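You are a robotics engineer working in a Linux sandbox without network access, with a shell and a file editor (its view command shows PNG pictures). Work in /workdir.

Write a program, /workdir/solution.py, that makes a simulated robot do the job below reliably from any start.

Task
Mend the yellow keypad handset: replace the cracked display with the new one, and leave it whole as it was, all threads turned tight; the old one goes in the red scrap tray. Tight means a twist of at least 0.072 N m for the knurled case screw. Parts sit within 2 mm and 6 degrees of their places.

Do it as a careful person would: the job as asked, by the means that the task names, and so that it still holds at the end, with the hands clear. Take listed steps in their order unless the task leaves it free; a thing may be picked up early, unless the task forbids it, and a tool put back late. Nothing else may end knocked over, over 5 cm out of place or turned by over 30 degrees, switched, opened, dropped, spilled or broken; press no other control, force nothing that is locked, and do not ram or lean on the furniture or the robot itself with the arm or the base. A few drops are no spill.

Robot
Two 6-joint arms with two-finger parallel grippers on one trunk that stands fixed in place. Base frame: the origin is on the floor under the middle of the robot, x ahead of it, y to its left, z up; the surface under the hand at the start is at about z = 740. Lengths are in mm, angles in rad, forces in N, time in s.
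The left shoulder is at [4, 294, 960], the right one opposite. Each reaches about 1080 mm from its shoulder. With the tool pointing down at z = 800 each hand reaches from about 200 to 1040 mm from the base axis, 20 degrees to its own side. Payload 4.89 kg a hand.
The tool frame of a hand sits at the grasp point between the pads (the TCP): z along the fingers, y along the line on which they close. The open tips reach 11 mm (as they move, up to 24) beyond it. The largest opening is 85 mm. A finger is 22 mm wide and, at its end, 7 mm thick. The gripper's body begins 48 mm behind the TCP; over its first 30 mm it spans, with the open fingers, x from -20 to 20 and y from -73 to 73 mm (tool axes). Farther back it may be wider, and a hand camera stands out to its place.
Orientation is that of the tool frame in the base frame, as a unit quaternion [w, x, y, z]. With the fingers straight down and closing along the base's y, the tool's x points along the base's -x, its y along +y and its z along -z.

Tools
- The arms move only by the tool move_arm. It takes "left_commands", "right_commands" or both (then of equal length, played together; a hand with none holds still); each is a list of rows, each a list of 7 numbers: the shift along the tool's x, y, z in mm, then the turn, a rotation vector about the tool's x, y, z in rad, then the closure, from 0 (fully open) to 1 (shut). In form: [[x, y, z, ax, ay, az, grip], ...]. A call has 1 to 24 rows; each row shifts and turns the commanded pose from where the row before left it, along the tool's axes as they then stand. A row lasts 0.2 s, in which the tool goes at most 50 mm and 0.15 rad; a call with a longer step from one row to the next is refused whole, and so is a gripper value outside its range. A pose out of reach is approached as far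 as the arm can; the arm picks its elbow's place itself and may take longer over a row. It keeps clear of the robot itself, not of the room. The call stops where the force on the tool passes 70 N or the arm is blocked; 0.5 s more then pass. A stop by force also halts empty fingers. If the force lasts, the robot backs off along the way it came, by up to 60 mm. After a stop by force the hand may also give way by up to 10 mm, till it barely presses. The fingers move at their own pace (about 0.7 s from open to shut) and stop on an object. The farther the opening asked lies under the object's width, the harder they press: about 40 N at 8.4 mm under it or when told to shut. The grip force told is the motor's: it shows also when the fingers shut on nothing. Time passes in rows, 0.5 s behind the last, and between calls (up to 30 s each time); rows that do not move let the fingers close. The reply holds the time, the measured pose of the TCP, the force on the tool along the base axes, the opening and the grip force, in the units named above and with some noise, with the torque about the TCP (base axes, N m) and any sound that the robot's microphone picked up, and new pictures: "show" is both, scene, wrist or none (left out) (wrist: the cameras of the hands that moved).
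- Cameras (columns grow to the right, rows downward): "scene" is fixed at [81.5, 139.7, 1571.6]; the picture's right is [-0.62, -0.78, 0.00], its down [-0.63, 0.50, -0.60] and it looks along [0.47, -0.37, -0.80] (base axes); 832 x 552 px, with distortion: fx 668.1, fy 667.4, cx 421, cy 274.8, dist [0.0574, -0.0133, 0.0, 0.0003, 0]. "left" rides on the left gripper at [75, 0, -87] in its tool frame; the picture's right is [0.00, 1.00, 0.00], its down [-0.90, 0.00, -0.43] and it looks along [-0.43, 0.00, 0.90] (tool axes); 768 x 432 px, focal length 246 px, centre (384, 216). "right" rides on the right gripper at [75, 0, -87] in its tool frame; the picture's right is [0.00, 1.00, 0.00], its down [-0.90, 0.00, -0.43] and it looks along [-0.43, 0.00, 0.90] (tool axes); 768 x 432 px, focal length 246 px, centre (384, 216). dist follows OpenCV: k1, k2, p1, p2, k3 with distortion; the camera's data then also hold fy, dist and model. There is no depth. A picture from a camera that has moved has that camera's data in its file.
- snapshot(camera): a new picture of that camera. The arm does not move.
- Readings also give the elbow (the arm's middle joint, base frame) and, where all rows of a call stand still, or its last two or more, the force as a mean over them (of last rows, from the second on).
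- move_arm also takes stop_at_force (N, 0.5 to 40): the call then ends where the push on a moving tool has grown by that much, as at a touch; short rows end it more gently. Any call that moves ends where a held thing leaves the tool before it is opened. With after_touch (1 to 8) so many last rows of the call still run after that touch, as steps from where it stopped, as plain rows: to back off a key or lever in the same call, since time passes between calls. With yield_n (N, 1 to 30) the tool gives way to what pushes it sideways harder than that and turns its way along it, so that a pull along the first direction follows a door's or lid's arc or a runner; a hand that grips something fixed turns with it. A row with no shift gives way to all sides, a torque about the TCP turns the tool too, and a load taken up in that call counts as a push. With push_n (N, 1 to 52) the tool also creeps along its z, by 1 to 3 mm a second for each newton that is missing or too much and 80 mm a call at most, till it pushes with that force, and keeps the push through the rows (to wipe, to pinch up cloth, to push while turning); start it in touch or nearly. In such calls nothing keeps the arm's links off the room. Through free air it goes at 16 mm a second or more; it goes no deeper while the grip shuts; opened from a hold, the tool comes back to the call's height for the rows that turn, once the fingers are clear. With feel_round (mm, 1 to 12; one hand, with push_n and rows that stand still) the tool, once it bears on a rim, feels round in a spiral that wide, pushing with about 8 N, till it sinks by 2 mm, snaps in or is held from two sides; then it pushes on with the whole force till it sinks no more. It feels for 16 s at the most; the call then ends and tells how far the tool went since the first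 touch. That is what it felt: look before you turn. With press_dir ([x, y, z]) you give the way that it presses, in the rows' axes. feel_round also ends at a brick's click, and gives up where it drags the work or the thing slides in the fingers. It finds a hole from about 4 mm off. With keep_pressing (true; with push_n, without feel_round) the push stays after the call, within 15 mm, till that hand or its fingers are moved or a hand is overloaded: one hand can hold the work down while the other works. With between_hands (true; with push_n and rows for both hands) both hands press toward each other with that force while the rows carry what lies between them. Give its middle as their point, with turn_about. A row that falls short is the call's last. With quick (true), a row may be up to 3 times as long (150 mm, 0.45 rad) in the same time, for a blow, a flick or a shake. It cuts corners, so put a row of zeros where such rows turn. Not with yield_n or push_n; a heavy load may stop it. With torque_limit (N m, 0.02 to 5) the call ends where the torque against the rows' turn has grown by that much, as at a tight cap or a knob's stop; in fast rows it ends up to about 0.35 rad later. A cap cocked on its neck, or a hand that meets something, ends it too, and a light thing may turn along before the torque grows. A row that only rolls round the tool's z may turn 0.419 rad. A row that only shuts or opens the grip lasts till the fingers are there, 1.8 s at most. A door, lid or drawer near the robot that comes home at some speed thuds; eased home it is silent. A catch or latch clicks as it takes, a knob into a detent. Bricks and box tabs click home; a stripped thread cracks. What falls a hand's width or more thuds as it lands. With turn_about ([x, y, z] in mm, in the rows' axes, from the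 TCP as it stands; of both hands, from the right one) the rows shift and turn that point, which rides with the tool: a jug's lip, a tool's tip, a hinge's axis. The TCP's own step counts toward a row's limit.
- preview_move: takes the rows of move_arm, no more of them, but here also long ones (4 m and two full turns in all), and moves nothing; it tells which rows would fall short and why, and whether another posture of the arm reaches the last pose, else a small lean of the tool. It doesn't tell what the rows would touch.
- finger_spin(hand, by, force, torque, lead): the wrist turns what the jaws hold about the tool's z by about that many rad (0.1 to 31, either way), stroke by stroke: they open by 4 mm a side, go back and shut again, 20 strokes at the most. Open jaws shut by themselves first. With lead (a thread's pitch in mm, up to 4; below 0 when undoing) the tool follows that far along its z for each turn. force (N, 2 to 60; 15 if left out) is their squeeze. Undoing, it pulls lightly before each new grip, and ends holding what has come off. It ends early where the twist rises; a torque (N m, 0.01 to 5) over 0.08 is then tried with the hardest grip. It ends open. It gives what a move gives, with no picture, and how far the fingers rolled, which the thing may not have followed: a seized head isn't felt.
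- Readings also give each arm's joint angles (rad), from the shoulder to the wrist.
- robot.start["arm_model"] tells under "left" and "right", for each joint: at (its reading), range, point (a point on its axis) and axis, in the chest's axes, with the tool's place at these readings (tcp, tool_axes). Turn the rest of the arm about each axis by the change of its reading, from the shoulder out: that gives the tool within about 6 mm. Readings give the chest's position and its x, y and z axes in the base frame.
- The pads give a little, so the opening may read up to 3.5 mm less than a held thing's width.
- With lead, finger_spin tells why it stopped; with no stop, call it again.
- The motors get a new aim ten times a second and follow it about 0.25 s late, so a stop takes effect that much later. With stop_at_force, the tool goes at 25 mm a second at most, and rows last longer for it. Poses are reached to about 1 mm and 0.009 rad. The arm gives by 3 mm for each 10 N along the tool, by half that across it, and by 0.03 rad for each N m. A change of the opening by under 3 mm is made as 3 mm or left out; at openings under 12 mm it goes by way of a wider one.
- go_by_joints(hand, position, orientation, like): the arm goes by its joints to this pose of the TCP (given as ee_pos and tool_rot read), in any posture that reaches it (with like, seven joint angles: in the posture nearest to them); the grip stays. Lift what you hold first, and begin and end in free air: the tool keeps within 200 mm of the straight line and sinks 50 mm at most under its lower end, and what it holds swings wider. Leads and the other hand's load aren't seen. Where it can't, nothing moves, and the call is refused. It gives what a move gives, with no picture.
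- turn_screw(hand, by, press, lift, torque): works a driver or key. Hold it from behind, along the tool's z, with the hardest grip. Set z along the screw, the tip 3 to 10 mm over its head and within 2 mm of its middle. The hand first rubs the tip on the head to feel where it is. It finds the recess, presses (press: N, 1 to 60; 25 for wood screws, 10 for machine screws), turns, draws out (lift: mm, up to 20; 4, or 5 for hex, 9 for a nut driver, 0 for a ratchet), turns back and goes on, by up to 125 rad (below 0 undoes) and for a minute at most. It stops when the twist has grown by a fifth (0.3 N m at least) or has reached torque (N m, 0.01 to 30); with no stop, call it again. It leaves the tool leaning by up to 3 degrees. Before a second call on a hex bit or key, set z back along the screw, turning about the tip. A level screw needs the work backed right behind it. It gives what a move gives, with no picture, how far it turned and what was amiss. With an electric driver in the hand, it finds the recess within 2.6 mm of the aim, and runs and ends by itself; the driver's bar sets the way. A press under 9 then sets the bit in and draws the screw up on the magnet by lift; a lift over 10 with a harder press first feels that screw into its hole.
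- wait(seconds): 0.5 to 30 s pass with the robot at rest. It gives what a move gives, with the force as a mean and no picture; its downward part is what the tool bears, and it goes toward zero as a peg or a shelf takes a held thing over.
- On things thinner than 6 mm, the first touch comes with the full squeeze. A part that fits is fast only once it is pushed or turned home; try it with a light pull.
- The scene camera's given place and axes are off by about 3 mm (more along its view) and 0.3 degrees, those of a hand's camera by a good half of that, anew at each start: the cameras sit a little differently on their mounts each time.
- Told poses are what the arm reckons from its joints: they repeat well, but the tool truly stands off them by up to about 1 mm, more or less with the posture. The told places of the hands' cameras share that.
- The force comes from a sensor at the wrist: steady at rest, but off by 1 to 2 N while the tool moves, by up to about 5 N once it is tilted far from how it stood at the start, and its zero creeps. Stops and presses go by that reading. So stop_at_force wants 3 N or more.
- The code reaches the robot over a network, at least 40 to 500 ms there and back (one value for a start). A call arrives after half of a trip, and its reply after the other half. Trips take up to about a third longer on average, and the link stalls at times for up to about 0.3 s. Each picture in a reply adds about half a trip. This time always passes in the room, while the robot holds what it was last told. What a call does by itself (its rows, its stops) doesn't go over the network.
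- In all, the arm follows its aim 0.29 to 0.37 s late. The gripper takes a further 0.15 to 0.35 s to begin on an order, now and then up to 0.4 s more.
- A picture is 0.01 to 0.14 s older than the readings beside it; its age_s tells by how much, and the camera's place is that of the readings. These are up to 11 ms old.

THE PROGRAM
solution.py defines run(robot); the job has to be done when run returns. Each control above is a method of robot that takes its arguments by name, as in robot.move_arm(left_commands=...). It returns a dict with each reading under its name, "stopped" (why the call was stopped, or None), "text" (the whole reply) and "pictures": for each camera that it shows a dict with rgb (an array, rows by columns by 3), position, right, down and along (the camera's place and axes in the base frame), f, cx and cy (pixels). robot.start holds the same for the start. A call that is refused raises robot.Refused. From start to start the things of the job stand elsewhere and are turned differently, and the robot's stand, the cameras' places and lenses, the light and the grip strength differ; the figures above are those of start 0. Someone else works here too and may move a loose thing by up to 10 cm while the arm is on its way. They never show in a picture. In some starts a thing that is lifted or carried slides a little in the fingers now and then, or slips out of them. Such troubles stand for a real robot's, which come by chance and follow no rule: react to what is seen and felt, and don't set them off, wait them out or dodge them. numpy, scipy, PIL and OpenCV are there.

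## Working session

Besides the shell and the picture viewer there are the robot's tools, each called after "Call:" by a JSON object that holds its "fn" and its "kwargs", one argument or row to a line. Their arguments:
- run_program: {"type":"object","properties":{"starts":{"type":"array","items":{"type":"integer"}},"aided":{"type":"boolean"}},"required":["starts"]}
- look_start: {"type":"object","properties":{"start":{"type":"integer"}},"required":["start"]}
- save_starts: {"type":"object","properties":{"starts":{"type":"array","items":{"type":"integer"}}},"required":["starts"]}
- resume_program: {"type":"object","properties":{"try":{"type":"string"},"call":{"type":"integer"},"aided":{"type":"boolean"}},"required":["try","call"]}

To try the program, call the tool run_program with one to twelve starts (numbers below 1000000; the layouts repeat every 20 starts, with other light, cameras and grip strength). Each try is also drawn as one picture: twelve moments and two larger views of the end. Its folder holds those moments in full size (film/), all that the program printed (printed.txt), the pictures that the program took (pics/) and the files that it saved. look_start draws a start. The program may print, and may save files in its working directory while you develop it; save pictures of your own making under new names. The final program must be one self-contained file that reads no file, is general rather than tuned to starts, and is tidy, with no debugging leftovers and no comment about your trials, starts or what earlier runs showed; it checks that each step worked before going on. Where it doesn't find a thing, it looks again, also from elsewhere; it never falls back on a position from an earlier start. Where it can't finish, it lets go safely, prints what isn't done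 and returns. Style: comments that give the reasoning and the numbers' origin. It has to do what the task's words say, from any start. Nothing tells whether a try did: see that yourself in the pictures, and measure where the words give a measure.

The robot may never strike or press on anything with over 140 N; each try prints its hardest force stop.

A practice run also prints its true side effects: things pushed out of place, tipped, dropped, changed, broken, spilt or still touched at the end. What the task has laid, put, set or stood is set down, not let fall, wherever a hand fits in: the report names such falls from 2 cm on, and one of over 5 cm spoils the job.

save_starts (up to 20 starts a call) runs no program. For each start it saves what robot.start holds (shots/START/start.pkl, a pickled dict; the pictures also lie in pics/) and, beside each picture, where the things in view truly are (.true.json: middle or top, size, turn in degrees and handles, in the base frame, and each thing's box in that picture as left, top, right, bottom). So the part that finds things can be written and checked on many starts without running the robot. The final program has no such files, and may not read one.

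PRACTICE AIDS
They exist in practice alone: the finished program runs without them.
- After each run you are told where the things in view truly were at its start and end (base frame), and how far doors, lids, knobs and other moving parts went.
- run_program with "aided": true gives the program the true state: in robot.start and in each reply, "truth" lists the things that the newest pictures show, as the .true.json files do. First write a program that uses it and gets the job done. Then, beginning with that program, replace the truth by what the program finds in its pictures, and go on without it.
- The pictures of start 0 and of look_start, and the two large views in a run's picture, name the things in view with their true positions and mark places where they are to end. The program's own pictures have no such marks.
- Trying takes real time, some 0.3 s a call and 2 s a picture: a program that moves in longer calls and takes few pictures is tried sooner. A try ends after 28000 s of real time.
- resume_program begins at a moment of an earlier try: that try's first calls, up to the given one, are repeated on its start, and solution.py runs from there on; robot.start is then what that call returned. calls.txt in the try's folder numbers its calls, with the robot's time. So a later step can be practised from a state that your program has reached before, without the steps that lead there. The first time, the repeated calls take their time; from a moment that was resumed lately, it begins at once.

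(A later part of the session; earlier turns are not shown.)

```bash
cd /workdir; sed -n 1,330p src/job.py
```

```text
from vision import *
from models import *
from hand import *

# --------------------------------------------------------------------------- the job

TIGHT = 0.092                 # N m: the 0.072 asked for, plus twice the scatter of a mean of four readings
LOOK = 50.0                   # TCP above the handset's body: the fingertips pass 7 mm over the screw heads
RIB = 2.0                     # height of the ribs that hold the parts in their seats
STROKE_GAP = 22.0             # opening in which the fingers turn freely round a screw head
THREAD = 2.8                  # a screw that its thread has just taken stands this much higher than a tight one
ACROSS = flat(0, 0, 0, -np.pi / 2)   # turned so, the fingers hide least of the handset from the camera

# Ribs cover half of a seated display's sides, except for a gap of 9 mm at its upper end. Leaning by
# 20 degrees, the fingers (22 mm wide) get one corner down into that gap and stay clear of the ribs.
CORNER_GRIP = pose((20.2, 0, 0.5), (0, np.radians(20), 0)) @ pose((-11, 0, finger_reach(44)))


class Thing:
    """Something that is known by its edges; `at` is the pose in which it was last seen."""

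    def __init__(self, name, edges, period=2 * np.pi, proof=0.6):
        self.name, self.edges = name, edges
        self.period = period          # the turn after which it looks the same
        self.proof = proof            # share of its edges that must fit at a new place; more for plain shapes
        self.at = None
        self.twin = None              # another thing that looks like it


class Part(Thing):
    """A thing that is carried, always by its two long sides."""

    def __init__(self, name, edges, width, seat, tips, stand=(0, 0, 5), grip_x=0.0, hover=4.0, carry=17.0,
                 **looks):
        super().__init__(name, edges, **looks)
        self.width = width
        self.seat = flat(*seat)       # its place in the handset's frame
        self.stand = flat(*stand)     # its place on the spares board
        self.tips = tips              # the fingertips' height above its underside
        self.grip = flat(grip_x, 0, tips + finger_reach(width))   # the hand's pose in its frame
        self.hover = hover            # from this height on it may meet something on its way into the seat
        self.carry = carry            # height above the handset's body: clear of all, yet under 5 cm from the bench
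        self.held = None              # its pose in the hand's frame, while it is held


class Job:
    def __init__(self, robot):
        self.robot = robot
        self.hand = Hand(robot, 'right')
        self.handset = Thing('handset', np.vstack([COVER_EDGES, CRADLE_EDGES, shifted(KEYPAD_EDGES, (-28, 0, 5))]))
        self.board = Thing('spares board', BOARD_EDGES)
        self.block = Thing('screw block', BLOCK_EDGES, np.pi, proof=0.8)
        self.tray = Thing('scrap tray', TRAY_EDGES, np.pi, proof=0.5)
        # The fingers ride off a part unless they cover 2.5 mm of its side, so thin ones are taken low.
        # Cover and retainer are shells: their rims hang 10 and 4 mm below the tops of their stands.
        self.cover = Part('cover', COVER_EDGES, 58, (0, 0, 0), 3.0, stand=(55, 50, 9), hover=13.0)
        self.retainer = Part('retainer', RETAINER_EDGES, 50, (0, 0, 0), 1.8, stand=(73, -50, 12), grip_x=-5.0,
                             hover=7.0)
        self.keypad = Part('keypad', KEYPAD_EDGES, 42, (-28, 0, 5), 1.4)
        self.earpiece = Part('earpiece', EARPIECE_EDGES, 22, (47, 0, 5), 0.8, period=np.pi)
        self.old = Part('cracked display', DISPLAY_EDGES, 44, (20, 0, 0), 0.8)
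        self.new = Part('new display', DISPLAY_EDGES, 44, (20, 0, 0), 0.8, stand=(-100, -60, 12))
        self.screws = [Part(f'{end} screw', SCREW_EDGES, 14, (x, 0, COVER_TOP), 1.4, carry=25.0, period=0, proof=0.8)
                       for end, x in zip(('lower', 'upper'), SCREW_X)]
        for one, other in ((self.old, self.new), self.screws):
            one.twin, other.twin = other, one
        self.bench = BENCH
        self.carried = None

    # ----------------------------------------------------------------------- finding things

    def above(self, T, height=LOOK):
        return at_height(levelled(T), self.bench + BODY_TOP + height)

    def surfaces(self, part):
        """Where the part can lie: poses of the surfaces and their half sizes, the upper ones first."""
        return [(raised(self.handset.at, part.seat[2, 3]), (68, 29)),
                (raised(self.block.at, 12), (17, 38)),
                (raised(self.tray.at, 4), (55, 65)),
                (self.board.at @ part.stand, (20, 15)),
                (raised(self.board.at, 5), (145, 100)),
                (flat(0, 0, self.bench), (np.inf, np.inf))]

    def support(self, part, T):
        """The height at which the part would lie at that place."""
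        return next(top[2, 3] for top, half in self.surfaces(part) if np.all(np.abs((inv(top) @ T)[:2, 3]) < half))

    def recognise(self, view, thing, reach, near=None):
        """Looks for the thing within reach of its last place, and notes where it is."""
        if thing.twin:
            view.hide(thing.edges, thing.twin.at)
        near, is_part = levelled(thing.at if near is None else near), isinstance(thing, Part)
        heights = [near[2, 3]]
        if is_part:
            near = at_height(near, self.support(thing, near))
            heights = sorted({top[2, 3] for top, _ in self.surfaces(thing)}, key=lambda z: abs(z - near[2, 3]))
        best, T = -1.0, near

        def try_pose(guess, spread=LEVEL, doubt=0.0):
            nonlocal best, T
            fitted, share = view.fit(thing.edges, guess, spread)
            # A pose in which nothing is known to bear the part has to fit clearly better.
            if is_part and (abs(fitted[2, 3] - self.support(thing, fitted)) > 0.7 or tilt_of(fitted) > 0.02):
                doubt += 0.15
            if share - doubt > best:
                best, T = share - doubt, fitted

        try_pose(near)
        for z in heights:
            if best < 0.85:
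                try_pose(view.find(thing.edges, at_height(near, z), reach, thing.period), doubt=0.1 * (best > 0.55))
        if best < 0.8 and is_part and thing.period:
            try_pose(T, LOOSE, 0.05)
        if thing.period > np.pi:
            # The outlines are nearly symmetric, so only the finer edges tell the ends apart.
            try_pose(T @ flat(0, 0, 0, np.pi), doubt=0.03)
        # Of a thing at a new place, more has to show before it is believed.
        share, sight = (0.5, 0.25) if apart(T, near) < 5 else (thing.proof, 0.45)
        if best < share or view.in_sight(thing.edges, T) < sight:
            return False
        thing.at = T if is_part else at_height(levelled(T), near[2, 3])
        return True

    def hunt(self, thing):
        """Looks for a thing that is not at its place from three sides, then from higher up if the hand is empty."""
        x, y = thing.at[:2, 3]
        for height, reach in [(LOOK, 130)] if self.carried else [(100, 130), (220, 260)]:
            for yaw in (0, np.pi / 2, -np.pi / 2):
                self.hand.to(self.above(flat(x, y, 0, yaw), height)).arrive()
                if self.recognise(self.look(), thing, reach):
                    return
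        raise Unfinished(f'the {thing.name} is not to be found')

    def look(self):
        view = self.hand.look()
        if self.carried:
            view.hide(self.carried.edges, self.hand.at @ self.carried.held)
        return view

    def locate(self, thing):
        """Ends with the hand over the thing and its pose measured from there, where errors matter least."""
        for _ in range(4):
            before = thing.at
            self.hand.to(self.above(self.hand.aim, max(LOOK, self.hand.aim[2, 3] - self.bench - BODY_TOP)))
            self.hand.to(self.above(before)).arrive()
            view = self.look()
            if not self.recognise(view, thing, 40):
                self.hunt(thing)
            elif apart(before, thing.at) < 8 and abs(wrap(yaw_of(before) - yaw_of(thing.at))) < 0.2:
                return view
        raise Unfinished(f'the {thing.name} is seen at another place each time')

    def survey(self, things, height, middle):
        """Finds things that stand at that height, from far above the middle and then from round it."""
        wanted = list(things)
        for dx, dy, yaw in ((0, 0, 0), (-100, -120, 0), (-50, 150, 0), (0, 0, np.pi / 2)):
            x, y = middle[0] + dx, middle[1] + dy
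            self.hand.jaws(85).to(flat(x, y, BENCH + 320, yaw), 45).arrive()
            view = self.look()
            for thing in (self.handset, *things):
                if thing in wanted and self.recognise(view, thing, 300, flat(x, y, height)):
                    wanted.remove(thing)
                if thing not in wanted:
                    view.hide(thing.edges, thing.at)
            if not wanted:
                return
        raise Unfinished('not found: ' + ', '.join(thing.name for thing in wanted))

    def gauge(self):
        """Finds the camera's true place on the hand and the handset's true pose."""
        hand, handset = self.hand, self.handset
        views = []
        for yaw in (np.pi / 2, -np.pi / 2, 0):
            hand.to(self.above(flat(*handset.at[:3, 3], yaw)), 45).arrive()
            views.append(self.look())
        edges = np.vstack([COVER_EDGES, CRADLE_EDGES])
        _, T, share = calibrate(views, edges, handset.at, 2.0)
        if share < 0.6:
            raise Mishap('the views of the handset do not agree')
        # Pictures from above cannot tell a high camera from a low bench; a touch on a screw head can.
        top = self.feel_height(T @ self.screws[0].seat @ flat(0, 0, SCREW_HEAD))
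        self.bench = top - SCREW_HEAD - COVER_TOP - BODY_TOP
        hand.mount, T, _ = calibrate(views, edges, at_height(levelled(T), self.bench + BODY_TOP), 0.01)
        # Which end is which is settled now, and the opened handset would not show it.
        handset.at, handset.edges, handset.period = levelled(T), COVER_EDGES, np.pi
        for part in (self.cover, self.retainer, self.keypad, self.earpiece, self.old, *self.screws):
            part.at = handset.at @ part.seat

    def feel_height(self, spot):
        """Touches the spot with shut fingers and returns its height."""
        hand, reach = self.hand, finger_reach(0)
        hand.jaws(0).to(self.above(spot)).to(raised(levelled(spot), reach + 5)).arrive()
        if not hand.lower(11):
            raise Unfinished('the fingers feel nothing where a screw head should be')
        hand.press()
        height = hand.at[2, 3] - reach
        hand.to(self.above(hand.aim))
        return height

    def refresh(self, view, fixture):
        """Measures a fixture anew if enough of it shows. False if it is neither at its place nor near it."""
        return view.in_sight(fixture.edges, fixture.at) < 0.3 or self.recognise(view, fixture, 130)

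    # ----------------------------------------------------------------------- carrying parts

    def holds(self, part):
        """The pads give, so the opening reads up to 3.5 mm under the width; empty fingers close further."""
        return abs(self.hand.opening - part.width + 1) < 3

    def pick(self, part):
        """Finds and takes the part, and queues a short lift."""
        hand = self.hand
        hand.jaws(part.width + 11)
        self.locate(part)
        between_ribs = part in (self.old, self.new) and apart(part.at, self.handset.at @ part.seat) < 10
        grip = CORNER_GRIP if between_ribs else part.grip
        goal = part.at @ grip
        hand.align(at_height(goal, max(hand.aim[2, 3], goal[2, 3] + 8))).to(raised(goal, 8)).go()
        depth = 8
        for _ in range(4):
            if hand.lower(depth, 2.7):
                raise Mishap(f'the fingers met something beside the {part.name}')
            miss = hand.at[2, 3] - goal[2, 3]
            if abs(miss) < 0.4:
                break
            # Steps under 1 mm are ignored by the arm, so it lands anew.
            hand.by(2)
            depth = 2 + miss / 2
        # 8.4 mm under the width gives the full grip.
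        hand.jaws(part.width - 8.5).go()
        if not self.holds(part):
            raise Mishap(f'the fingers missed the {part.name}')
        # The pads have squared the part and centred it between them.
        x, _, z = (inv(hand.at) @ part.at)[:3, 3]
        self.carried, part.held = part, pose((x, 0, z), -twist(grip)[3:])
        hand.by(6, 3)

    def in_hand(self, view, part):
        """Measures how the part lies in the fingers: it can slide and pitch, but the pads fix the rest."""
        if not self.holds(part):
            raise Mishap(f'the {part.name} slipped out')
        # A screw's outline looks the same at any pitch, and is too small to tell its height.
        now, spread = self.hand.at @ part.held, IN_PADS if part.period else UPRIGHT
        T, share = view.fit(part.edges, now, spread)
        if share < 0.7:
            for dx in (-8, -4, 0, 4, 8):
                for pitch in (-0.16, -0.08, 0, 0.08, 0.16) if part.period else (0,):
                    other, more = view.fit(part.edges, now @ pose((dx, 0, 0), (0, pitch, 0)), spread)
                    if more > share + 0.1:
                        T, share = other, more
        if share > 0.3:
            x, y, z, _, pitch, yaw = twist(inv(now) @ T)
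            # A pitch under 0.012 rad is within the scatter of the fit.
            part.held = part.held @ pose((x, y, z), (0, pitch if abs(pitch) > 0.012 else 0, yaw))

    def bring(self, part, base, spot):
        """Carries the part over a spot on a fixture and measures both. Returns the hand's goal there."""
        hand = self.hand
        hand.to(at_height(hand.aim @ part.held, self.bench + BODY_TOP + part.carry) @ inv(part.held), 12)
        for _ in range(4):
            before = base.at
            hand.to(self.above(before @ spot, part.carry) @ inv(part.held), 25).arrive()
            view = hand.look()
            self.in_hand(view, part)
            view.hide(part.edges, hand.at @ part.held)
            if not self.refresh(view, base):
                self.hunt(base)
            if apart(before, base.at) < 5:
                return base.at @ spot @ inv(part.held)
        raise Unfinished(f'the {base.name} is seen at another place each time')

    def put(self, part, base, spot):
        hand = self.hand
        for _ in range(4):
            goal = self.bring(part, base, spot)
            hand.align(at_height(goal, hand.aim[2, 3])).to(raised(goal, part.hover), 12).go()
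            hand.lower(part.hover + 3)
            hand.press()
            log('   put', part.name, twist(inv(goal) @ hand.at))
            # Higher than this it rests on something. Low fingers stop on the ribs, with the part between them.
            if hand.at[2, 3] - goal[2, 3] < (1.0 + max(RIB - part.tips, 0) if base is self.handset else 2.5):
                break
        self.let_go()

    def let_go(self):
        """Opens the fingers and queues the way up. The part is then to be looked for under them."""
        hand, part = self.hand, self.carried
        if part:
            part.at, self.carried = levelled(hand.at @ part.held), None
        hand.jaws(hand.opening + 11).to(at_height(hand.aim, max(hand.aim[2, 3], self.bench + BODY_TOP + LOOK)), 15)

    def set_down(self):
        """Frees the hand after a mishap, without letting fall what it may still hold."""
        hand, part = self.hand, self.carried
        if part and self.holds(part):
            hand.lower((hand.at @ part.held)[2, 3] - self.bench + 3, 2.5)
        self.let_go()

    def sits(self, part, base, spot):
        """Looks whether the part lies at its spot: flat in its seat, or well on its stand."""
        part.at = base.at @ spot if apart(part.at, base.at @ spot) < 3 else part.at
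        view = self.locate(part)
        if base is not self.handset:
            return apart(part.at, base.at @ spot) < 12 and tilt_of(part.at) < 0.1
        T, _ = view.fit(part.edges, part.at, SEATED)
        view.hide(part.edges, T)
        self.refresh(view, base)
        off = twist(inv(base.at @ spot) @ T)
        log('   sits', part.name, off[:3], off[3:] * 1000)
        return np.hypot(*off[:2]) < 1.2 and off[2] < 1.2 and tilt_of(T) < 0.03 and abs(off[5]) < 0.03

    def move(self, part, base, spot):
        """Takes the part from where it is to the spot, and again if it slips or does not sit right."""
        for _ in range(5):
            try:
                self.pick(part)
                self.put(part, base, spot)
            except Mishap as mishap:
                print(f'{part.name}: {mishap}')
                self.set_down()
                continue
            if self.sits(part, base, spot):
                return
            print(f'{part.name}: it does not sit right yet')
        raise Unfinished(f'the {part.name} would not go to its place')

    def reseat(self, part):
        """Checks a part that should be in its seat already, and puts it there if it is not."""
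        part.at = self.handset.at @ part.seat
        if not self.sits(part, self.handset, part.seat):
```

```bash
cd /workdir; sed -n 330,700p src/job.py
```

```text
        if not self.sits(part, self.handset, part.seat):
            self.move(part, self.handset, part.seat)

    # ----------------------------------------------------------------------- screws

    def over_hole(self, screw, tips):
        """The hand's pose on the screw's axis, with the fingertips that far above the cover."""
        z = self.handset.at[2, 3] + COVER_TOP + tips + finger_reach(screw.width)
        return flat(*screw.at[:2, 3], z, yaw_of(self.hand.aim))

    def visit(self, screw):
        """Goes over the screw's hole in the handset and measures where that is."""
        for _ in range(4):
            screw.at = self.handset.at @ screw.seat
            self.hand.jaws(STROKE_GAP).to(self.above(screw.at @ ACROSS)).arrive()
            view, before = self.look(), screw.at
            if not self.refresh(view, self.handset):
                self.hunt(self.handset)
            screw.at = self.handset.at @ screw.seat
            if apart(screw.at, before) < 5:
                return view
        raise Unfinished('the handset is seen at another place each time')

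    def stands(self, screw, height):
        """Looks whether the screw stands upright in its hole, that far above its seat, and notes its axis."""
        T, share = self.visit(screw).fit(HEAD_EDGES, raised(screw.at, height), UPRIGHT)
        log('   stands', twist(inv(screw.at) @ T)[:3], share)
        if share < 0.55 or apart(T, screw.at) > 1.5:
            return False
        screw.at = T
        return True

    def unscrew(self, screw):
        """Turns the screw out in strokes of nearly a full turn, and ends holding it."""
        hand = self.hand
        self.visit(screw)
        hand.roll(WRIST_LIMIT - hand.wrist).to(self.over_hole(screw, 1.3), 5).rest(3).go()
        zero = hand.force[2]
        for stroke in range(1, 11):
            hand.jaws(0).roll(-WRIST_LIMIT - hand.wrist).go()
            if not self.holds(screw):
                raise Unfinished(f'the fingers do not find the {screw.name}')
            # The thread is 3 mm long at 0.5 mm a turn. While it holds, a pull lifts the handset's 2 N.
            if stroke >= 6:
                hand.by(4, 2).rest(3).go()
                if hand.force[2] - zero > -1.1:
                    self.carried, screw.held = screw, inv(screw.grip)
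                    return
                hand.by(-4, 2)
            # The fingers follow the head up, so that it can be set down on its underside later.
            hand.jaws(STROKE_GAP).to(self.over_hole(screw, min(1.3 + 0.55 * stroke, 4.5)))
            hand.roll(WRIST_LIMIT - hand.wrist).go()
        raise Unfinished(f'the {screw.name} does not come out')

    def dab(self, goal, clearance):
        """Comes down on the goal from that far above it, till it touches. Returns the hand's height there."""
        hand = self.hand
        hand.to(at_height(hand.aim, max(hand.aim[2, 3], goal[2, 3] + clearance)))
        hand.to(raised(goal, clearance), 6).go()
        hand.lower(clearance + SCREW_SHANK + 2)
        hand.press()
        return hand.at[2, 3]

    def enter_block(self, screw, spot):
        """Puts the held screw's tip into the block's hole at the spot."""
        block, gripped = self.block, screw.held
        self.bring(screw, block, spot)
        # A picture cannot tell a slide downward from one sideways; a touch beside the hole can.
        on_hole = raised(block.at @ spot, SCREW_SHANK)
        surface = self.dab(on_hole @ flat(0, 7, 0) @ inv(gripped), 5)
        seen, screw.held = screw.held, at_height(gripped, on_hole[2, 3] - surface)
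        log('   enter', twist(gripped)[:3], twist(seen)[:3], twist(screw.held)[:3])
        if apart(seen, gripped) > 1.4 or abs(screw.held[2, 3] - gripped[2, 3]) > 1.4:
            self.bring(screw, block, spot)
        # The hole takes a tip that is 0.5 mm off. A screw that has tipped in the pads points along them.
        along = [(sign * dx, 0) for dx in (1.6, 2.4, 3.2) for sign in (1, -1)]
        for dx, dy in [(0, 0), (0.8, 0), (-0.8, 0), (0, 0.8), (0, -0.8), *along]:
            goal = at_height(block.at @ spot @ flat(dx, dy, 0) @ inv(screw.held), surface)
            if self.dab(goal, 3) < surface - 1.5:
                return
        raise Mishap(f'the {screw.name} does not find its hole')

    def park(self, screw):
        """Stands the held screw in its hole in the block."""
        spot = flat(0, 20 * np.sign(screw.seat[0, 3]), 12)
        for _ in range(3):
            try:
                self.enter_block(screw, spot)
                break
            except Mishap as mishap:
                print(f'{screw.name}: {mishap}')
                if not self.holds(screw):
                    break
        self.let_go()
        screw.at = self.block.at @ spot
        self.hand.to(self.above(screw.at)).arrive()
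        if not self.recognise(self.look(), screw, 10) or apart(screw.at, self.block.at @ spot) > 2.5:
            raise Unfinished(f'the {screw.name} is not in the block')

    def take_screw(self, screw):
        """Grips the screw crosswise first, which centres it between the pads in both directions."""
        hand = self.hand
        hand.jaws(STROKE_GAP)
        # The block is loose, and takes the screws along if it is moved.
        in_block = inv(self.block.at) @ screw.at
        self.locate(self.block)
        screw.at = self.block.at @ in_block
        self.locate(screw)
        goal = levelled(screw.at) @ screw.grip
        hand.to(raised(goal, 8)).roll(np.pi / 2).go()
        if hand.lower(8, 2.7):
            raise Mishap(f'the fingers met something beside the {screw.name}')
        hand.jaws(0).jaws(STROKE_GAP).roll(-np.pi / 2).jaws(0).go()
        if not self.holds(screw):
            raise Mishap(f'the fingers missed the {screw.name}')
        self.carried, screw.held = screw, flat(0, 0, screw.at[2, 3] - hand.at[2, 3])
        hand.by(8, 4)

    def insert(self, screw):
        """Lets the held screw slide from the pads into its hole, with its tip right over the hole's mouth.

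        If it were still gripped when the thread takes it, it would jerk the light handset into line,
        and the loose parts inside would jump their ribs.
        """
        goal = self.bring(screw, self.handset, raised(screw.seat, SCREW_SHANK + 0.3) @ ACROSS)
        log('   insert', twist(screw.held)[:3])
        if np.hypot(*screw.held[:2, 3]) > 0.9:
            raise Mishap(f'the {screw.name} has slid in the fingers')
        self.hand.settle(goal)
        self.let_go()

    def set_upright(self, screw):
        """Closes the fingers crosswise on a screw that leans in its hole."""
        hand = self.hand
        hand.jaws(32).to(self.over_hole(screw, 12)).go()
        if not hand.lower(10.5):
            for _ in range(3):
                hand.jaws(screw.width - 1).jaws(32).roll(-np.pi / 2)
        hand.to(self.above(hand.aim), 10)

    def tighten(self, screw, slack):
        """Turns the screw in till it is tight, the first slack rad of that in long strokes."""
        hand = self.hand
        idle, twists = [], []
        turned = twisted = 0.0
        while turned < slack + 19 and twisted < TIGHT:
            if not idle or hand.wrist > WRIST_LIMIT - 0.3:
                hand.jaws(STROKE_GAP).roll(-WRIST_LIMIT - hand.wrist).to(self.over_hole(screw, 2.5), 5).rest().go()
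                idle.append(hand.torque)
                # The fingers go down 1.2 mm, more than a stroke takes, so they never pull on the thread.
                hand.jaws(0).by(-1.2)
            # Near the end the twist is read after each short turn, at once, as it fades when the fingers
            # rest. They slip at 0.12 N m, which spares the thread.
            step = min(max(slack - turned, 0.35), WRIST_LIMIT - hand.wrist)
            hand.roll(step).go()
            turned += step
            if not self.holds(screw):
                raise Unfinished(f'the fingers lost the {screw.name}')
            twists.append(hand.torque)
            twisted = np.sum(twists[-4:]) / 4 - np.mean(idle)
        hand.jaws(STROKE_GAP).to(self.above(hand.aim), 10)
        print(f'{screw.name}: twist {twisted:.3f} N m after {turned:.1f} rad')
        if twisted < TIGHT:
            raise Unfinished(f'the {screw.name} does not get tight')

    def fasten(self, screw):
        for _ in range(4):
            try:
                self.take_screw(screw)
                self.insert(screw)
                break
            except Mishap as mishap:
                print(f'{screw.name}: {mishap}')
                if self.carried and self.holds(screw):
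                    self.park(screw)
                else:
                    self.let_go()
        else:
            raise Unfinished(f'the {screw.name} would not go into its hole')
        for _ in range(3):
            if self.stands(screw, THREAD):
                # The head seats after 30 rad or more.
                return self.tighten(screw, 29)
            print(f'{screw.name}: it does not stand in its hole')
            self.set_upright(screw)
        raise Unfinished(f'the {screw.name} is not in its hole')

    def is_home(self, screw):
        """Feels whether the head is as low as it was before the repair."""
        head = self.handset.at @ screw.seat @ flat(0, 0, SCREW_HEAD) @ ACROSS
        proud = self.feel_height(head) - head[2, 3]
        print(f'{screw.name}: head {proud:+.1f} mm against before')
        return proud < 1.0

    def lies_right(self):
        """Looks down into the closed handset: is the cover flat, and the display still between its ribs?"""
        hand, handset = self.hand, self.handset
        # This puts the camera over the window's upper end, from where it sees under the lower edge.
        hand.to(self.above(handset.at @ flat(48, -70, 0) @ ACROSS)).arrive()
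        view = self.look()
        T, share = view.fit(COVER_EDGES, handset.at, SEATED)

        def orange(ys):
            strips = [[(x, y, 4) for y in ys] for x in np.arange(1.0, 4.1, 0.5)]
            return np.mean(view.sample(view.rgb, view.project(apply(T, strips))) @ ORANGE, 1)

        # A seated display's tab is hidden by the retainer; it shows once the display is 1 mm out.
        tab = orange(np.arange(-7, 8)) - orange([-15, -14, -13, -12, 12, 13, 14, 15])
        log('   lies', twist(inv(handset.at) @ T)[:3], twist(T)[3:] * 1000, share, tab)
        return tilt_of(T) < 0.012 and tab.max() < 0.05

    # ----------------------------------------------------------------------- the steps

    def find_handset(self):
        Hand(self.robot, 'left').to(flat(450, 300, 1060)).arrive()
        for _ in range(3):
            self.survey([self.handset], BENCH + BODY_TOP, (600, -240))   # the middle of the right hand's reach
            try:
                return self.gauge()
            except Mishap as mishap:
                print(f'handset: {mishap}')
        raise Unfinished('the handset cannot be measured')

    def find_fixtures(self):
        # The camera looks forward, so the hand stays a little short of the handset.
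        self.survey([self.board, self.block, self.tray], self.bench, self.handset.at[:2, 3] - (70, 0))
        self.new.at = self.board.at @ self.new.stand

    def take_out_screws(self, screws=None):
        for screw in screws or self.screws:
            self.unscrew(screw)
            self.park(screw)

    def open_case(self):
        self.move(self.cover, self.board, self.cover.stand)
        self.handset.edges = SHELL_EDGES
        self.move(self.retainer, self.board, self.retainer.stand)
        self.handset.edges = BODY_EDGES

    def scrap_old_display(self):
        self.move(self.old, self.tray, flat(0, 0, 4))

    def fit_new_display(self):
        self.new.at = self.board.at @ self.new.stand
        self.move(self.new, self.handset, self.new.seat)

    def fit_retainer(self):
        self.handset.edges = SHELL_EDGES
        self.move(self.retainer, self.handset, self.retainer.seat)
        # Keypad and earpiece have ridden on the retainer.
        self.reseat(self.keypad)
        self.reseat(self.earpiece)

    def fit_cover(self):
        self.move(self.cover, self.handset, self.cover.seat)
        self.handset.edges = COVER_EDGES

    def fasten_screws(self):
        reworked = count = 0
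        while count < len(self.screws):
            screw, count = self.screws[count], count + 1
            self.fasten(screw)
            if not (self.is_home(screw) and self.lies_right()):
                if reworked == 2:
                    raise Unfinished('the handset does not close as it did before')
                self.rework(self.screws[:count])
                reworked, count = reworked + 1, 0
        # The second screw may have drawn the cover down a little further under the first.
        self.stands(self.screws[0], 0)
        self.tighten(self.screws[0], 0)

    def rework(self, screws):
        """Opens the handset again and puts everything in it back into its seat."""
        print('something is out of its seat: the handset is opened again')
        self.take_out_screws(screws)
        self.open_case()
        self.reseat(self.new)
        self.fit_retainer()
        self.fit_cover()

    def steps(self):
        return [('find and measure the handset', self.find_handset),
                ('find spares board, screw block and scrap tray', self.find_fixtures),
                ('take out the case screws', self.take_out_screws),
                ('lift off cover and retainer', self.open_case),
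                ('put the cracked display in the scrap tray', self.scrap_old_display),
                ('fit the new display', self.fit_new_display),
                ('put back retainer, keypad and earpiece', self.fit_retainer),
                ('put back the cover', self.fit_cover),
                ('turn the case screws tight', self.fasten_screws)]

    def withdraw(self):
        """Sets down whatever is still held, and takes the hand up and clear."""
        hand = self.hand
        hand.go()
        self.set_down()
        hand.to(at_height(hand.aim, max(hand.aim[2, 3], self.bench + 200))).arrive()


def run(robot):
    job = Job(robot)
    steps, troubles = job.steps(), (Unfinished, Mishap, robot.Refused)
    try:
        while steps:
            steps[0][1]()
            print('done:', steps.pop(0)[0])
    except troubles as trouble:
        print(f'stopped: {trouble}. Not done: ' + '; '.join(name for name, _ in steps))
    try:
        job.withdraw()
    except troubles as trouble:
        print(f'the hand could not be taken clear: {trouble}')
```

```bash
cd /workdir; cat src/lost.py; cat dev/tail.py; cat dev/t_screw.py; cat dev/fallen.py; cat dev/x_drops.py; cat dev/mkx.py; cat dev/data.py; cat dev/around.sh; ls runs | tail -30
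```

```text
from vision import *
from models import *

# --------------------------------------------------------------------------- a screw that has fallen

WAYS = np.array([(np.cos(t), np.sin(t)) for t in np.linspace(0, 2 * np.pi, 48, endpoint=False)])


def dark_spot(views, middle, reach, heights):
    """The middle of a dark thing of a screw head's size that two views agree on, or None."""
    cell = np.clip(reach / 60, 0.7, 2.0)
    axis = np.arange(-reach, reach, cell)
    best = 0.25, None
    for z in heights:
        grid = np.stack(np.broadcast_arrays(middle[0] + axis[:, None], middle[1] + axis, z), -1)
        darkness = []
        for view in views:
            pixels = view.project(grid)
            light = cv2.GaussianBlur(view.sample(view.rgb, pixels).max(2), (0, 0), 3 / cell)
            ring = [np.roll(light, np.round(13 / cell * way).astype(int), (0, 1)) for way in WAYS[::4]]
            # A quarter of the ring may be dark too: the screw tends to roll up against something.
            darkness.append((view.sample(view.free, pixels) > 0.99)
                            * (1 - light / (np.percentile(ring, 25, 0) + 0.01)))
        score = np.median(darkness, 0) * 0.7 + np.mean(darkness, 0) * 0.3
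        if score.max() > best[0]:
            best = score.max(), grid[np.unravel_index(score.argmax(), score.shape)]
    return best


def dark_outline(view, centre):
    """The pixels at which the dark spot round that point ends."""
    size = SCREW_WIDTH / 2 * view.focal[0] / np.linalg.norm(view.camera[:3, 3] - centre)
    rays = view.project(centre) + WAYS[:, None] * np.arange(0.1 * size, 1.8 * size, 0.25)[:, None]
    light = view.sample(view.rgb, rays).max(2)
    # The first steep rise counts, not a brighter edge beyond it.
    rise = (light[:, 8:] - light[:, :-8]) / np.maximum.accumulate(light, 1)[:, :-8]
    edge = rays[np.arange(len(WAYS)), rise.argmax(1) + 4]
    return edge[view.sample(view.free, edge[None])[0] > 0.99]


def shank_sign(views, centre, axis):
    """How clearly a thin bright or dark line runs from the head along the axis."""
    ridges = []
    for view in views:
        side = np.cross(axis, view.camera[:3, 3] - centre)
        line = centre + np.outer(SCREW_HEAD / 2 + SCREW_SHANK * np.linspace(0.4, 0.9, 4), axis)
        lines = line + np.outer((-3, 0, 3), side / np.linalg.norm(side))[:, None]
        left, mid, right = view.sample(view.rgb, view.project(lines))
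        ridges.append(np.abs(mid - np.clip(mid, np.minimum(left, right), np.maximum(left, right))).mean())
    return np.mean(ridges)


def screw_pose(views, centre):
    """The pose of a screw that lies anyhow, by its head's outlines, and the share of them that fit."""
    outlines = [dark_outline(view, centre) for view in views]
    rims = np.vstack([np.c_[WAYS * SCREW_WIDTH / 2, np.full(len(WAYS), z)] for z in (-SCREW_HEAD / 2, SCREW_HEAD / 2)])
    best = np.inf, None, 0
    for tilt, ways in ((0, WAYS[:1]), (0.8, WAYS[::8]), (1.57, WAYS[:24:6])):
        for way in ways:
            start = pose(centre, tilt * np.r_[way, 0])

            def misses(c):
                # How far each point lies outside the rims' hull, which is the most in any direction.
                T = start @ pose(c[:3], (c[3], c[4], 0))
                return np.concatenate([np.max(points @ WAYS.T - np.max(view.project(apply(T, rims)) @ WAYS.T, 0), 1)
                                       for view, points in zip(views, outlines)])

            c = np.zeros(5)
            for reach in (6, 2):
                c = robust_solve(misses, c, (3, 3, 3, 0.5, 0.5), reach)
            cost = np.minimum(np.abs(misses(c)), 1.5).mean()
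            if cost < best[0]:
                best = cost, start @ pose(c[:3], (c[3], c[4], 0)), np.mean(np.abs(misses(c)) < 0.8)
    _, T, share = best
    centre, axis = T[:3, 3], T[:3, 2]
    # A shank that points down may be hidden, so that is assumed unless it shows at the other end.
    a, b = shank_sign(views, centre, axis), shank_sign(views, centre, -axis)
    if a > b + 0.04 * axis[2]:
        T = T @ pose(turn=(np.pi, 0, 0))
    return T @ flat(0, 0, -SCREW_HEAD / 2), share, a, b, outlines
# ---- development logging
import pickle, time, traceback, inspect
np.set_printoptions(suppress=True, precision=2, linewidth=220)
RESUME = None
_log = open('debug.txt', 'w')
def log(*a):
    print(*a, file=_log, flush=True)
def p6(T):
    t = twist(T); return '[%.2f %.2f %.2f | %.0f %.0f %.0f]' % (*t[:3], *(t[3:] * 1000))
def who():
    return '<'.join(f.function for f in inspect.stack(0)[2:7] if f.function not in ('go', '_go', '_fit', 'wrapped', 'call', 'run', '<module>', '_run', 'arrive', '_look'))
class Spy:
    def __init__(s, robot):
        s.robot, s.start, s.Refused, s.n = robot, robot.start, robot.Refused, (RESUME[1] if RESUME else 0)
    def move_arm(s, **k):
        r = s.robot.move_arm(**k); s.n += 1
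        notes = [l for l in r['text'].split('\n') if l and not l.startswith(('left_', 'right_', 'chest', 'time_s', 'right joints', 'left joints'))]
        side = 'right' if 'right_commands' in k else 'left'
        w, x, y, z = r[side + '_tool_rot']; T = pose(r[side + '_ee_pos'], Rotation.from_quat([x, y, z, w]).as_rotvec()) @ FLIP
        log(f"#{s.n} t={r['time_s']} {who()} n={len(k[side + '_commands'])} {p6(T)} F={r.get(side + '_mean force', r[side + '_force'])} Tz={r[side + '_ft_torque'][2]} w={r[side + '_width']} ff={r[side + '_finger_force']} q7={r[side + '_joint angles'][6]} {[n[:110] for n in notes] or ''}")
        return r
    def snapshot(s, **k):
        r = s.robot.snapshot(**k); s.n += 1
        log(f"#{s.n} PIC {who()}")
        if r.get('truth'):
            log('      truth:', '; '.join(f"{t['name'][-12:]} {t['centre'][0]:.0f},{t['centre'][1]:.0f},{(t.get('foot_top_z') or [0])[0]:.0f} y{t['yaw'] + 90:.0f} t{t.get('tilt')}" for t in r['truth'] if 'centre' in t and any(n in t['name'] for n in ('display', 'cover', 'screw', 'keypad', 'earpiece', 'body', 'tray', 'spares'))))
        return r
_names = {len(v): k for k, v in list(globals().items()) if k.endswith('_EDGES')}
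_fit0 = View.fit
def _fit(s, edges, T, spread, *a, **k):
    R, q = _fit0(s, edges, T, spread, *a, **k)
    log(f"      fit {_names.get(len(edges), len(edges))} {[n for n in ('LEVEL', 'SEATED', 'LOOSE', 'IN_PADS', 'UPRIGHT') if globals()[n] is spread]} {p6(R)} q={q:.2f} d={p6(inv(T) @ R)}")
    return R, q
View.fit = _fit
_cal0 = calibrate
def calibrate(*a):
    m, T, q = _cal0(*a); log('      calibrate mount', p6(m), 'at', p6(T), 'q=%.2f' % q); return m, T, q
_print = print
def print(*a, **k):
    _print(*a, **k)
    if 'file' not in k: log('>>>', *a)
_steps0 = Job.steps
def _state(job):
    things = {t.name: t for t in [*vars(job).values(), *job.screws] if isinstance(t, Thing)}
    return things
def _steps(job):
    out = []
    for i, (name, f) in enumerate(_steps0(job)):
        def wrapped(f=f, i=i):
            h = job.hand
            if h.rows: h.go()
            st = dict(step=i, bench=job.bench, mount=h.mount, aim=h.aim, closure=h.closure, things={n: (t.at, t.edges) for n, t in _state(job).items()})
            pickle.dump(st, open(f'state_{job.robot.n}.pkl', 'wb')); log(f'==== step {i} at call {job.robot.n}')
            f()
        out.append((name, wrapped))
    if RESUME:
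        st = pickle.loads(STATE); h = job.hand
        job.bench, h.mount, h.aim, h.closure = st['bench'], st['mount'], st['aim'], st['closure']
        if h.mount is not None and np.linalg.norm(h.mount[:3, 3]) < 20:
            h.mount = pose(Rotation.from_rotvec((-0.3487, -0.3485, 1.5423)).as_matrix().T @ np.array([75, 0, -88.0])) @ h.mount
        for n, t in _state(job).items():
            t.at = st['things'][n][0]
        if job.new.at is None and job.board.at is not None: job.new.at = job.board.at @ job.new.stand
        job.handset.period = np.pi
        job.handset.edges = {1: COVER_EDGES, 2: COVER_EDGES, 3: COVER_EDGES, 4: BODY_EDGES, 5: BODY_EDGES, 6: BODY_EDGES, 7: SHELL_EDGES, 8: COVER_EDGES}.get(st['step'], job.handset.edges)
        out = out[st['step']:RESUME[2]]
    return out
Job.steps = _steps
_run = run
def run(robot):
    try: _run(Spy(robot))
    except Exception: log(traceback.format_exc()); raise
from fallen import *
from lost import *
import time
ims=[]
for run,n,name,t in samples(sys.argv[1],'screw'):
    vs=views_of(run,n); S=state_of(run); b=S['bench']; c=np.array(t['centre'])
    t0=time.time()
    for v in vs:
        for k,(T,e) in S['things'].items():
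            if k=='upper screw' and name=='lower screw': v.hide(e,T)
    far=dark_spot(vs[2:],c+(20,-10,0),200,b+np.array([4,9,15,21,28,38]))
    q,p=dark_spot(vs[2:],c+(2,-1,0),30,b+np.arange(2,42,2.))
    print(run,name,c,t['tilt'],'far',far[0].round(2),far[1],'near %.2f'%q,p,end=' ')
    if p is None: print(); continue
    T,share,a,bb,O=screw_pose(vs[2:],p)
    print('->',apply(T,(0,0,0.5)),'tilt %.0f az %.0f share %.2f shank %.3f %.3f  %.1fs'%(np.degrees(tilt_of(T)),np.degrees(np.arctan2(T[1,2],T[0,2])),share,a,bb,time.time()-t0))
    for v,o in zip(vs[2:],O):
        u=v.project(c).astype(int); r=20; s=5
        im=cv2.resize(v.raw[u[1]-r:u[1]+r,u[0]-r:u[0]+r],None,fx=s,fy=s,interpolation=cv2.INTER_CUBIC)
        f=lambda p:tuple(np.round((p-u+r+0.5)*s-0.5).astype(int))
        for z in (0,7.1):
            for p_ in v.project(apply(T,np.c_[WAYS*6.8,np.full(48,z)])): cv2.circle(im,f(p_),1,(0,255,0) if z else (0,160,255),-1)
        cv2.line(im,f(v.project(apply(T,(0,0,0)))),f(v.project(apply(T,(0,0,-6)))),(0,160,255),1)
        for p_ in o: cv2.circle(im,f(p_),1,(255,0,0),-1)
        ims.append(im)
save(ims,cols=9)
import sys; sys.path.insert(0,'/workdir/dev')
from data import *
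from models import *
np.set_printoptions(suppress=True,precision=2,linewidth=200)
def samples(prefix, key):
    out=[]
    for d in sorted(glob.glob(f'/workdir/runs/{prefix}_*')):
        run=d.split('/')[-1]
        for l in open(d+'/printed.txt'):
            m=re.match(r'FALLEN (.*?) (\d+) (\{.*\}) H',l)
            if m and key in m.group(1):
                t=eval(m.group(3))
                if 'screw' in key and t['centre'][2]==778: continue
                out.append((run,int(m.group(2)),m.group(1),t))
    return out
def views_of(run,n):
    V=runviews(run); ks=[k for k in sorted(V) if k>=n][:5]
    return [V[k]() for k in ks]
def state_of(run): return pickle.load(open(RD(run)+'/state_999.pkl','rb'))
if __name__=='__main__':
    ims=[]
    for run,n,name,t in samples('051','screw'):
        print(run,n,name,t['centre'],t['tilt'])
        for v in views_of(run,n):
            u=v.project(np.array(t['centre'])).astype(int); r=28
            im=np.pad(v.raw,((r,r),(r,r),(0,0)))[u[1]:u[1]+2*r,u[0]:u[0]+2*r]
            ims.append(cv2.resize(im,None,fx=3,fy=3,interpolation=cv2.INTER_CUBIC))
    save(ims,cols=10)
def tr(job, key):
    r = job.robot.robot.snapshot(camera='scene')
    return [t for t in r['truth'] if key in t['name'] and 'centre' in t]
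def drop(job, part, goal, share):
    hand = job.hand
    hand.to(at_height(hand.aim @ part.held, job.bench + BODY_TOP + part.carry) @ inv(part.held), 12).go()
    hand.to(job.above(goal, part.carry) @ inv(part.held), 25)
    k = max(0, int(share * len(hand.rows)) - 1)
    hand.closure = 1 - (part.width + 6) / 85
    for r in hand.rows[k:]: r[6] = hand.closure
    try: hand.rest(3).go()
    except Mishap as m: print(m)
    job.carried = None
    hand.jaws(85).to(job.above(hand.aim, 100)).rest(5).go()
def survey_fallen(job, part, key):
    hand = job.hand
    x, y = hand.aim[:2, 3]
    hand.to(job.above(flat(x, y, 0), 220)).arrive()
    r = job.robot.snapshot(camera='right')
    c = [t for t in r['truth'] if key in t['name'] and 'centre' in t]
    if key == 'case screw':
        c = [t for t in c if apart(flat(*t['centre']), part.twin.at) > 8]
    if not c: print('LOST', part.name); return
    t = c[0]; x, y, z = t['centre']
    print('FALLEN', part.name, job.robot.n, t, 'H', twist(job.handset.at)[[0, 1, 5]])
    part.at = flat(x, y, z)
    rng = np.random.default_rng(int(x * y) % 1000)
    hand.to(job.above(flat(x + rng.uniform(-40, 40), y + rng.uniform(-40, 40), 0), 100)).arrive(); job.look()
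    x, y = x + rng.uniform(-2, 2), y + rng.uniform(-2, 2)
    for yaw in (np.pi / 2, -np.pi / 2, 0):
        hand.to(job.above(flat(x, y, 0, yaw))).arrive(); job.look()
def run(robot):
    robot = Spy(robot)
    job = Job(robot)
    seed = int(abs(sum(robot.start['right_ee_pos']) * 1000 + robot.start['pictures']['scene']['rgb'].sum()))
    rng = np.random.default_rng(seed)
    steps = job.steps()
    steps[0][1](); steps[1][1]()
    pickle.dump(dict(bench=job.bench, mount=job.hand.mount, things={n: (t.at, t.edges) for n, t in _state(job).items()}), open('state_999.pkl', 'wb'))
    try:
        for s in job.screws:
            job.unscrew(s)
            drop(job, s, job.block.at, rng.uniform(0, 1))
            survey_fallen(job, s, 'case screw')
        kind = rng.integers(3)
        if kind == 0:
            job.pick(job.cover); drop(job, job.cover, job.board.at @ job.cover.stand, rng.uniform(0.1, 0.8)); survey_fallen(job, job.cover, 'cover')
            return
        job.move(job.cover, job.board, job.cover.stand); job.handset.edges = SHELL_EDGES
        if kind == 1:
            job.pick(job.retainer); drop(job, job.retainer, job.board.at @ job.retainer.stand, rng.uniform(0.1, 0.8)); survey_fallen(job, job.retainer, 'retainer')
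        else:
            job.move(job.retainer, job.board, job.retainer.stand)
        job.handset.edges = BODY_EDGES
        job.pick(job.old); drop(job, job.old, job.tray.at, rng.uniform(0.1, 0.7)); survey_fallen(job, job.old, 'cracked')
        if kind == 2:
            job.pick(job.new); drop(job, job.new, job.handset.at @ job.new.seat, rng.uniform(0.2, 0.9)); survey_fallen(job, job.new, 'new display')
    except (Mishap, Unfinished) as m:
        print('ended', m)
"""python dev/mkx.py run state_call x.py : experiment build with STATE"""
import sys,subprocess
open('/tmp/st.py','w').write('STATE = %r\n'%open(f'/workdir/runs/{sys.argv[1]}/state_{sys.argv[2]}.pkl','rb').read())
subprocess.run(['python','dev/mk.py','src/vision.py','src/models.py','src/hand.py','dev/xh.py','/tmp/st.py',*sys.argv[3:]],cwd='/workdir')
import sys, json, glob, re, numpy as np, cv2
from PIL import Image
sys.path.insert(0,'/workdir/src')
from vision import *
MNT=np.eye(4); MNT[:3,:3]=Rotation.from_matrix(np.array([[0,1,0],[-0.903,0,-0.43],[-0.43,0,0.903]]).T).as_matrix(); MNT[:3,3]=[75.3,0,-88.1]
def loadpic(f):
    p=json.load(open(f.replace('.png','.json'))); p['rgb']=np.array(Image.open(f).convert('RGB')); return p
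def view(f, w=85, mount=None, tcp=None):
    p=loadpic(f); T=np.eye(4); T[:3,:3]=np.column_stack([p[k] for k in ('right','down','along')]); T[:3,3]=p['position']
    tool=T@inv(MNT)
    if tcp is not None: tool[:3,3]=tcp
    if mount is not None and np.linalg.norm(mount[:3, 3]) < 20:
        mount = pose(Rotation.from_rotvec((-0.3487, -0.3485, 1.5423)).as_matrix().T @ np.array([75, 0, -88.0])) @ mount
    v=View(p, tool, w, mount); v.raw=p['rgb']; return v
def draw(v, items, s=3, reach=1.5, mask=True, pad=25, full=False):
    im=cv2.resize(v.raw,None,fx=s,fy=s,interpolation=cv2.INTER_CUBIC)
    if mask:
        cs,_=cv2.findContours(cv2.resize(v.free.astype(np.uint8),None,fx=s,fy=s,interpolation=0),cv2.RETR_LIST,cv2.CHAIN_APPROX_NONE); cv2.drawContours(im,cs,-1,(255,0,255),1)
    A=[]
    for e,T in items:
        pts,ac,pl,fo=v.find_edges(e,T,reach)
        if not len(pts): continue
        at=v.project(apply(T,pts)); A.append(at); m=np.sum((at-pl)*ac,1)
        for a,f,mm in zip(at,fo,m):
            cv2.circle(im,tuple(np.round(((a+0.5)*s-0.5)*16).astype(int)),20,(0,255,0) if f and abs(mm)<0.7 else (255,0,0),-1,cv2.LINE_AA,4)
    if A and not full:
        A=np.vstack(A); lo=np.maximum(A.min(0)-pad,0).astype(int)*s; hi=(A.max(0)+pad).astype(int)*s
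        im=im[lo[1]:hi[1],lo[0]:hi[0]]
    return im
def ortho(v,T,z,half=(80,40),res=0.125,grid=10):
    u=np.arange(half[0],-half[0]-1e-6,-res); w=np.arange(half[1],-half[1]-1e-6,-res)
    U,V=np.meshgrid(u,w,indexing='ij'); px=v.project(apply(T,np.stack([U,V,np.full_like(U,z)],-1))).astype(np.float32)
    im=cv2.remap(v.raw,px[...,0],px[...,1],cv2.INTER_CUBIC); ov=im.copy()
    for a in np.arange(-(half[0]//grid)*grid,half[0]+1,grid):
        r=int(round((half[0]-a)/res)); cv2.line(ov,(0,r),(im.shape[1],r),(255,0,255),1); cv2.putText(im,str(int(a)),(2,r-2),0,0.4,(0,255,255),1)
    for a in np.arange(-(half[1]//grid)*grid,half[1]+1,grid):
        r=int(round((half[1]-a)/res)); cv2.line(ov,(r,0),(r,im.shape[0]),(255,0,255),1); cv2.putText(im,str(int(a)),(r+2,12),0,0.4,(0,255,255),1)
    return cv2.addWeighted(im,0.7,ov,0.3,0)
def save(ims,f='/tmp/m.png',cols=None):
    cols=cols or len(ims); rows=[]
    for i in range(0,len(ims),cols):
        r=ims[i:i+cols]; h=max(x.shape[0] for x in r)
        rows.append(np.concatenate([np.pad(x,((0,h-x.shape[0]+4),(0,4),(0,0))) for x in r],1))
    w=max(r.shape[1] for r in rows)
    Image.fromarray(np.concatenate([np.pad(r,((0,0),(0,w-r.shape[1]),(0,0))) for r in rows],0)).save(f)
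def RD(run):
    return glob.glob(f'/workdir/runs/{run:03d}_*')[0] if isinstance(run,int) else f'/workdir/runs/{run}'
def P(run,n): return RD(run)+f'/pics/{n:03d}_right.png'
import pickle
def runviews(run):
    d=RD(run)
    pics=sorted(f for f in glob.glob(d+'/pics/*_right.png') if not f.endswith('000_right.png'))
    pics.sort(key=lambda f:int(f.split('/')[-1].split('_')[0]))
    st=sorted(glob.glob(d+'/state_*.pkl'),key=lambda f:int(f.split('_')[-1][:-4]))
    mount=pickle.load(open(st[-1],'rb'))['mount']
    out={}; w=85; tcp=None; L=open(d+'/debug.txt').read().split('\n'); rows=[]
    for i,l in enumerate(L):
        m=re.search(r' w=([\d.]+)',l)
        if m: w=float(m.group(1)); tcp=[float(x) for x in re.search(r'n=\d+ \[(\S+) (\S+) (\S+) ',l).groups()]
        m=re.match(r'#(\d+) PIC (.*)',l)
        if m: rows.append((int(m.group(1)),m.group(2),w,L[i+1] if 'truth' in L[i+1] else '',tcp))
    for (n,who,w,t,tcp),f in zip(rows,pics[len(pics)-len(rows):]):
        out[n]=(lambda f=f,w=w,tcp=tcp: view(f,w,mount,tcp)); out[n].who=who; out[n].truth=t; out[n].file=f
    return out
#!/bin/bash
# around.sh run pattern before after
grep -n -m1 -B$3 -A$4 "$2" runs/$1/debug.txt | sed -e "s/\['stopped in row \([0-9]*\) .* as much as was asked.*/TOUCH\1/" -e 's/(right hand)//' -e 's/; the commanded pose.*//' | cut -c1-${5:-230}
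044_start34
045_start37
046_start34
047_start40
047_start41
047_start42
047_start43
047_start44
047_start45
047_start46
047_start47
047_start48
047_start49
047_start52
047_start56
048_start52
049_start52
050_start52
051_start60
051_start61
051_start62
051_start63
051_start64
051_start65
051_start66
051_start67
051_start68
051_start69
051_start70
051_start71
```

```bash
cd /workdir; ls runs/051_start66 runs/051_start66/pics runs/051_start66/film; cat runs/051_start66/printed.txt | cut -c1-600; cat start0/pics/000_scene.true.json 2>/dev/null | head -50; ls shots | head -30
```

```text
runs/051_start66:
calls.txt
debug.txt
film
film.png
pics
printed.txt
solution.py
state_0.pkl
state_13.pkl
state_999.pkl

runs/051_start66/film:
00_0s.png
01_16s.png
02_34s.png
03_59s.png
04_86s.png
05_106s.png
06_120s.png
07_147s.png
08_176s.png
09_210s.png
10_234s.png
11_268s.png

runs/051_start66/pics:
000_left.json
000_left.png
000_right.json
000_right.png
000_scene.json
000_scene.png
004_right.json
004_right.png
007_right.json
007_right.png
009_right.json
009_right.png
012_right.json
012_right.png
019_right.json
019_right.png
022_right.json
022_right.png
048_right.json
048_right.png
050_right.json
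050_right.png
052_right.json
052_right.png
055_right.json
055_right.png
057_right.json
057_right.png
060_right.json
060_right.png
085_right.json
085_right.png
087_right.json
087_right.png
089_right.json
089_right.png
092_right.json
092_right.png
094_right.json
094_right.png
096_right.json
096_right.png
103_right.json
103_right.png
109_right.json
109_right.png
111_right.json
111_right.png
121_right.json
121_right.png
123_right.json
123_right.png
126_right.json
126_right.png
128_right.json
128_right.png
130_right.json
130_right.png
132_right.json
132_right.png
141_right.json
141_right.png
143_right.json
143_right.png
146_right.json
146_right.png
148_right.json
148_right.png
150_right.json
150_right.png
FALLEN lower screw 35 {'name': 'knurled case screw', 'centre': [539.0, -445.0, 759.0], 'size': [14.0, 14.0, 13.0], 'yaw': -27.0, 'tilt': 0, 'foot_top_z': [752.0, 765.0]} H [ 635.25 -310.26    0.  ]
FALLEN upper screw 63 {'name': 'knurled case screw', 'centre': [636.0, -364.0, 747.0], 'size': [14.0, 14.0, 13.0], 'yaw': -27.0, 'tilt': 11, 'foot_top_z': [739.0, 755.0]} H [ 634.87 -310.66    0.  ]
FALLEN retainer 95 {'name': 'display retainer', 'centre': [644.0, -258.0, 754.0], 'size': [50.0, 106.0, 6.0], 'yaw': -90.0, 'tilt': 26, 'foot_top_z': [740.0, 768.0]} H [ 634.87 -310.66    0.  ]
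FALLEN cracked display 113 {'name': 'cracked display', 'centre': [673.0, -392.0, 742.0], 'size': [44.0, 46.0, 4.0], 'yaw': -92.0, 'tilt': 0, 'foot_top_z': [740.0, 744.0]} H [ 634.87 -310.66    0.  ]
0
1
10
11
12
13
14
15
16
17
18
19
2
3
4
5
6
7
8
9
```

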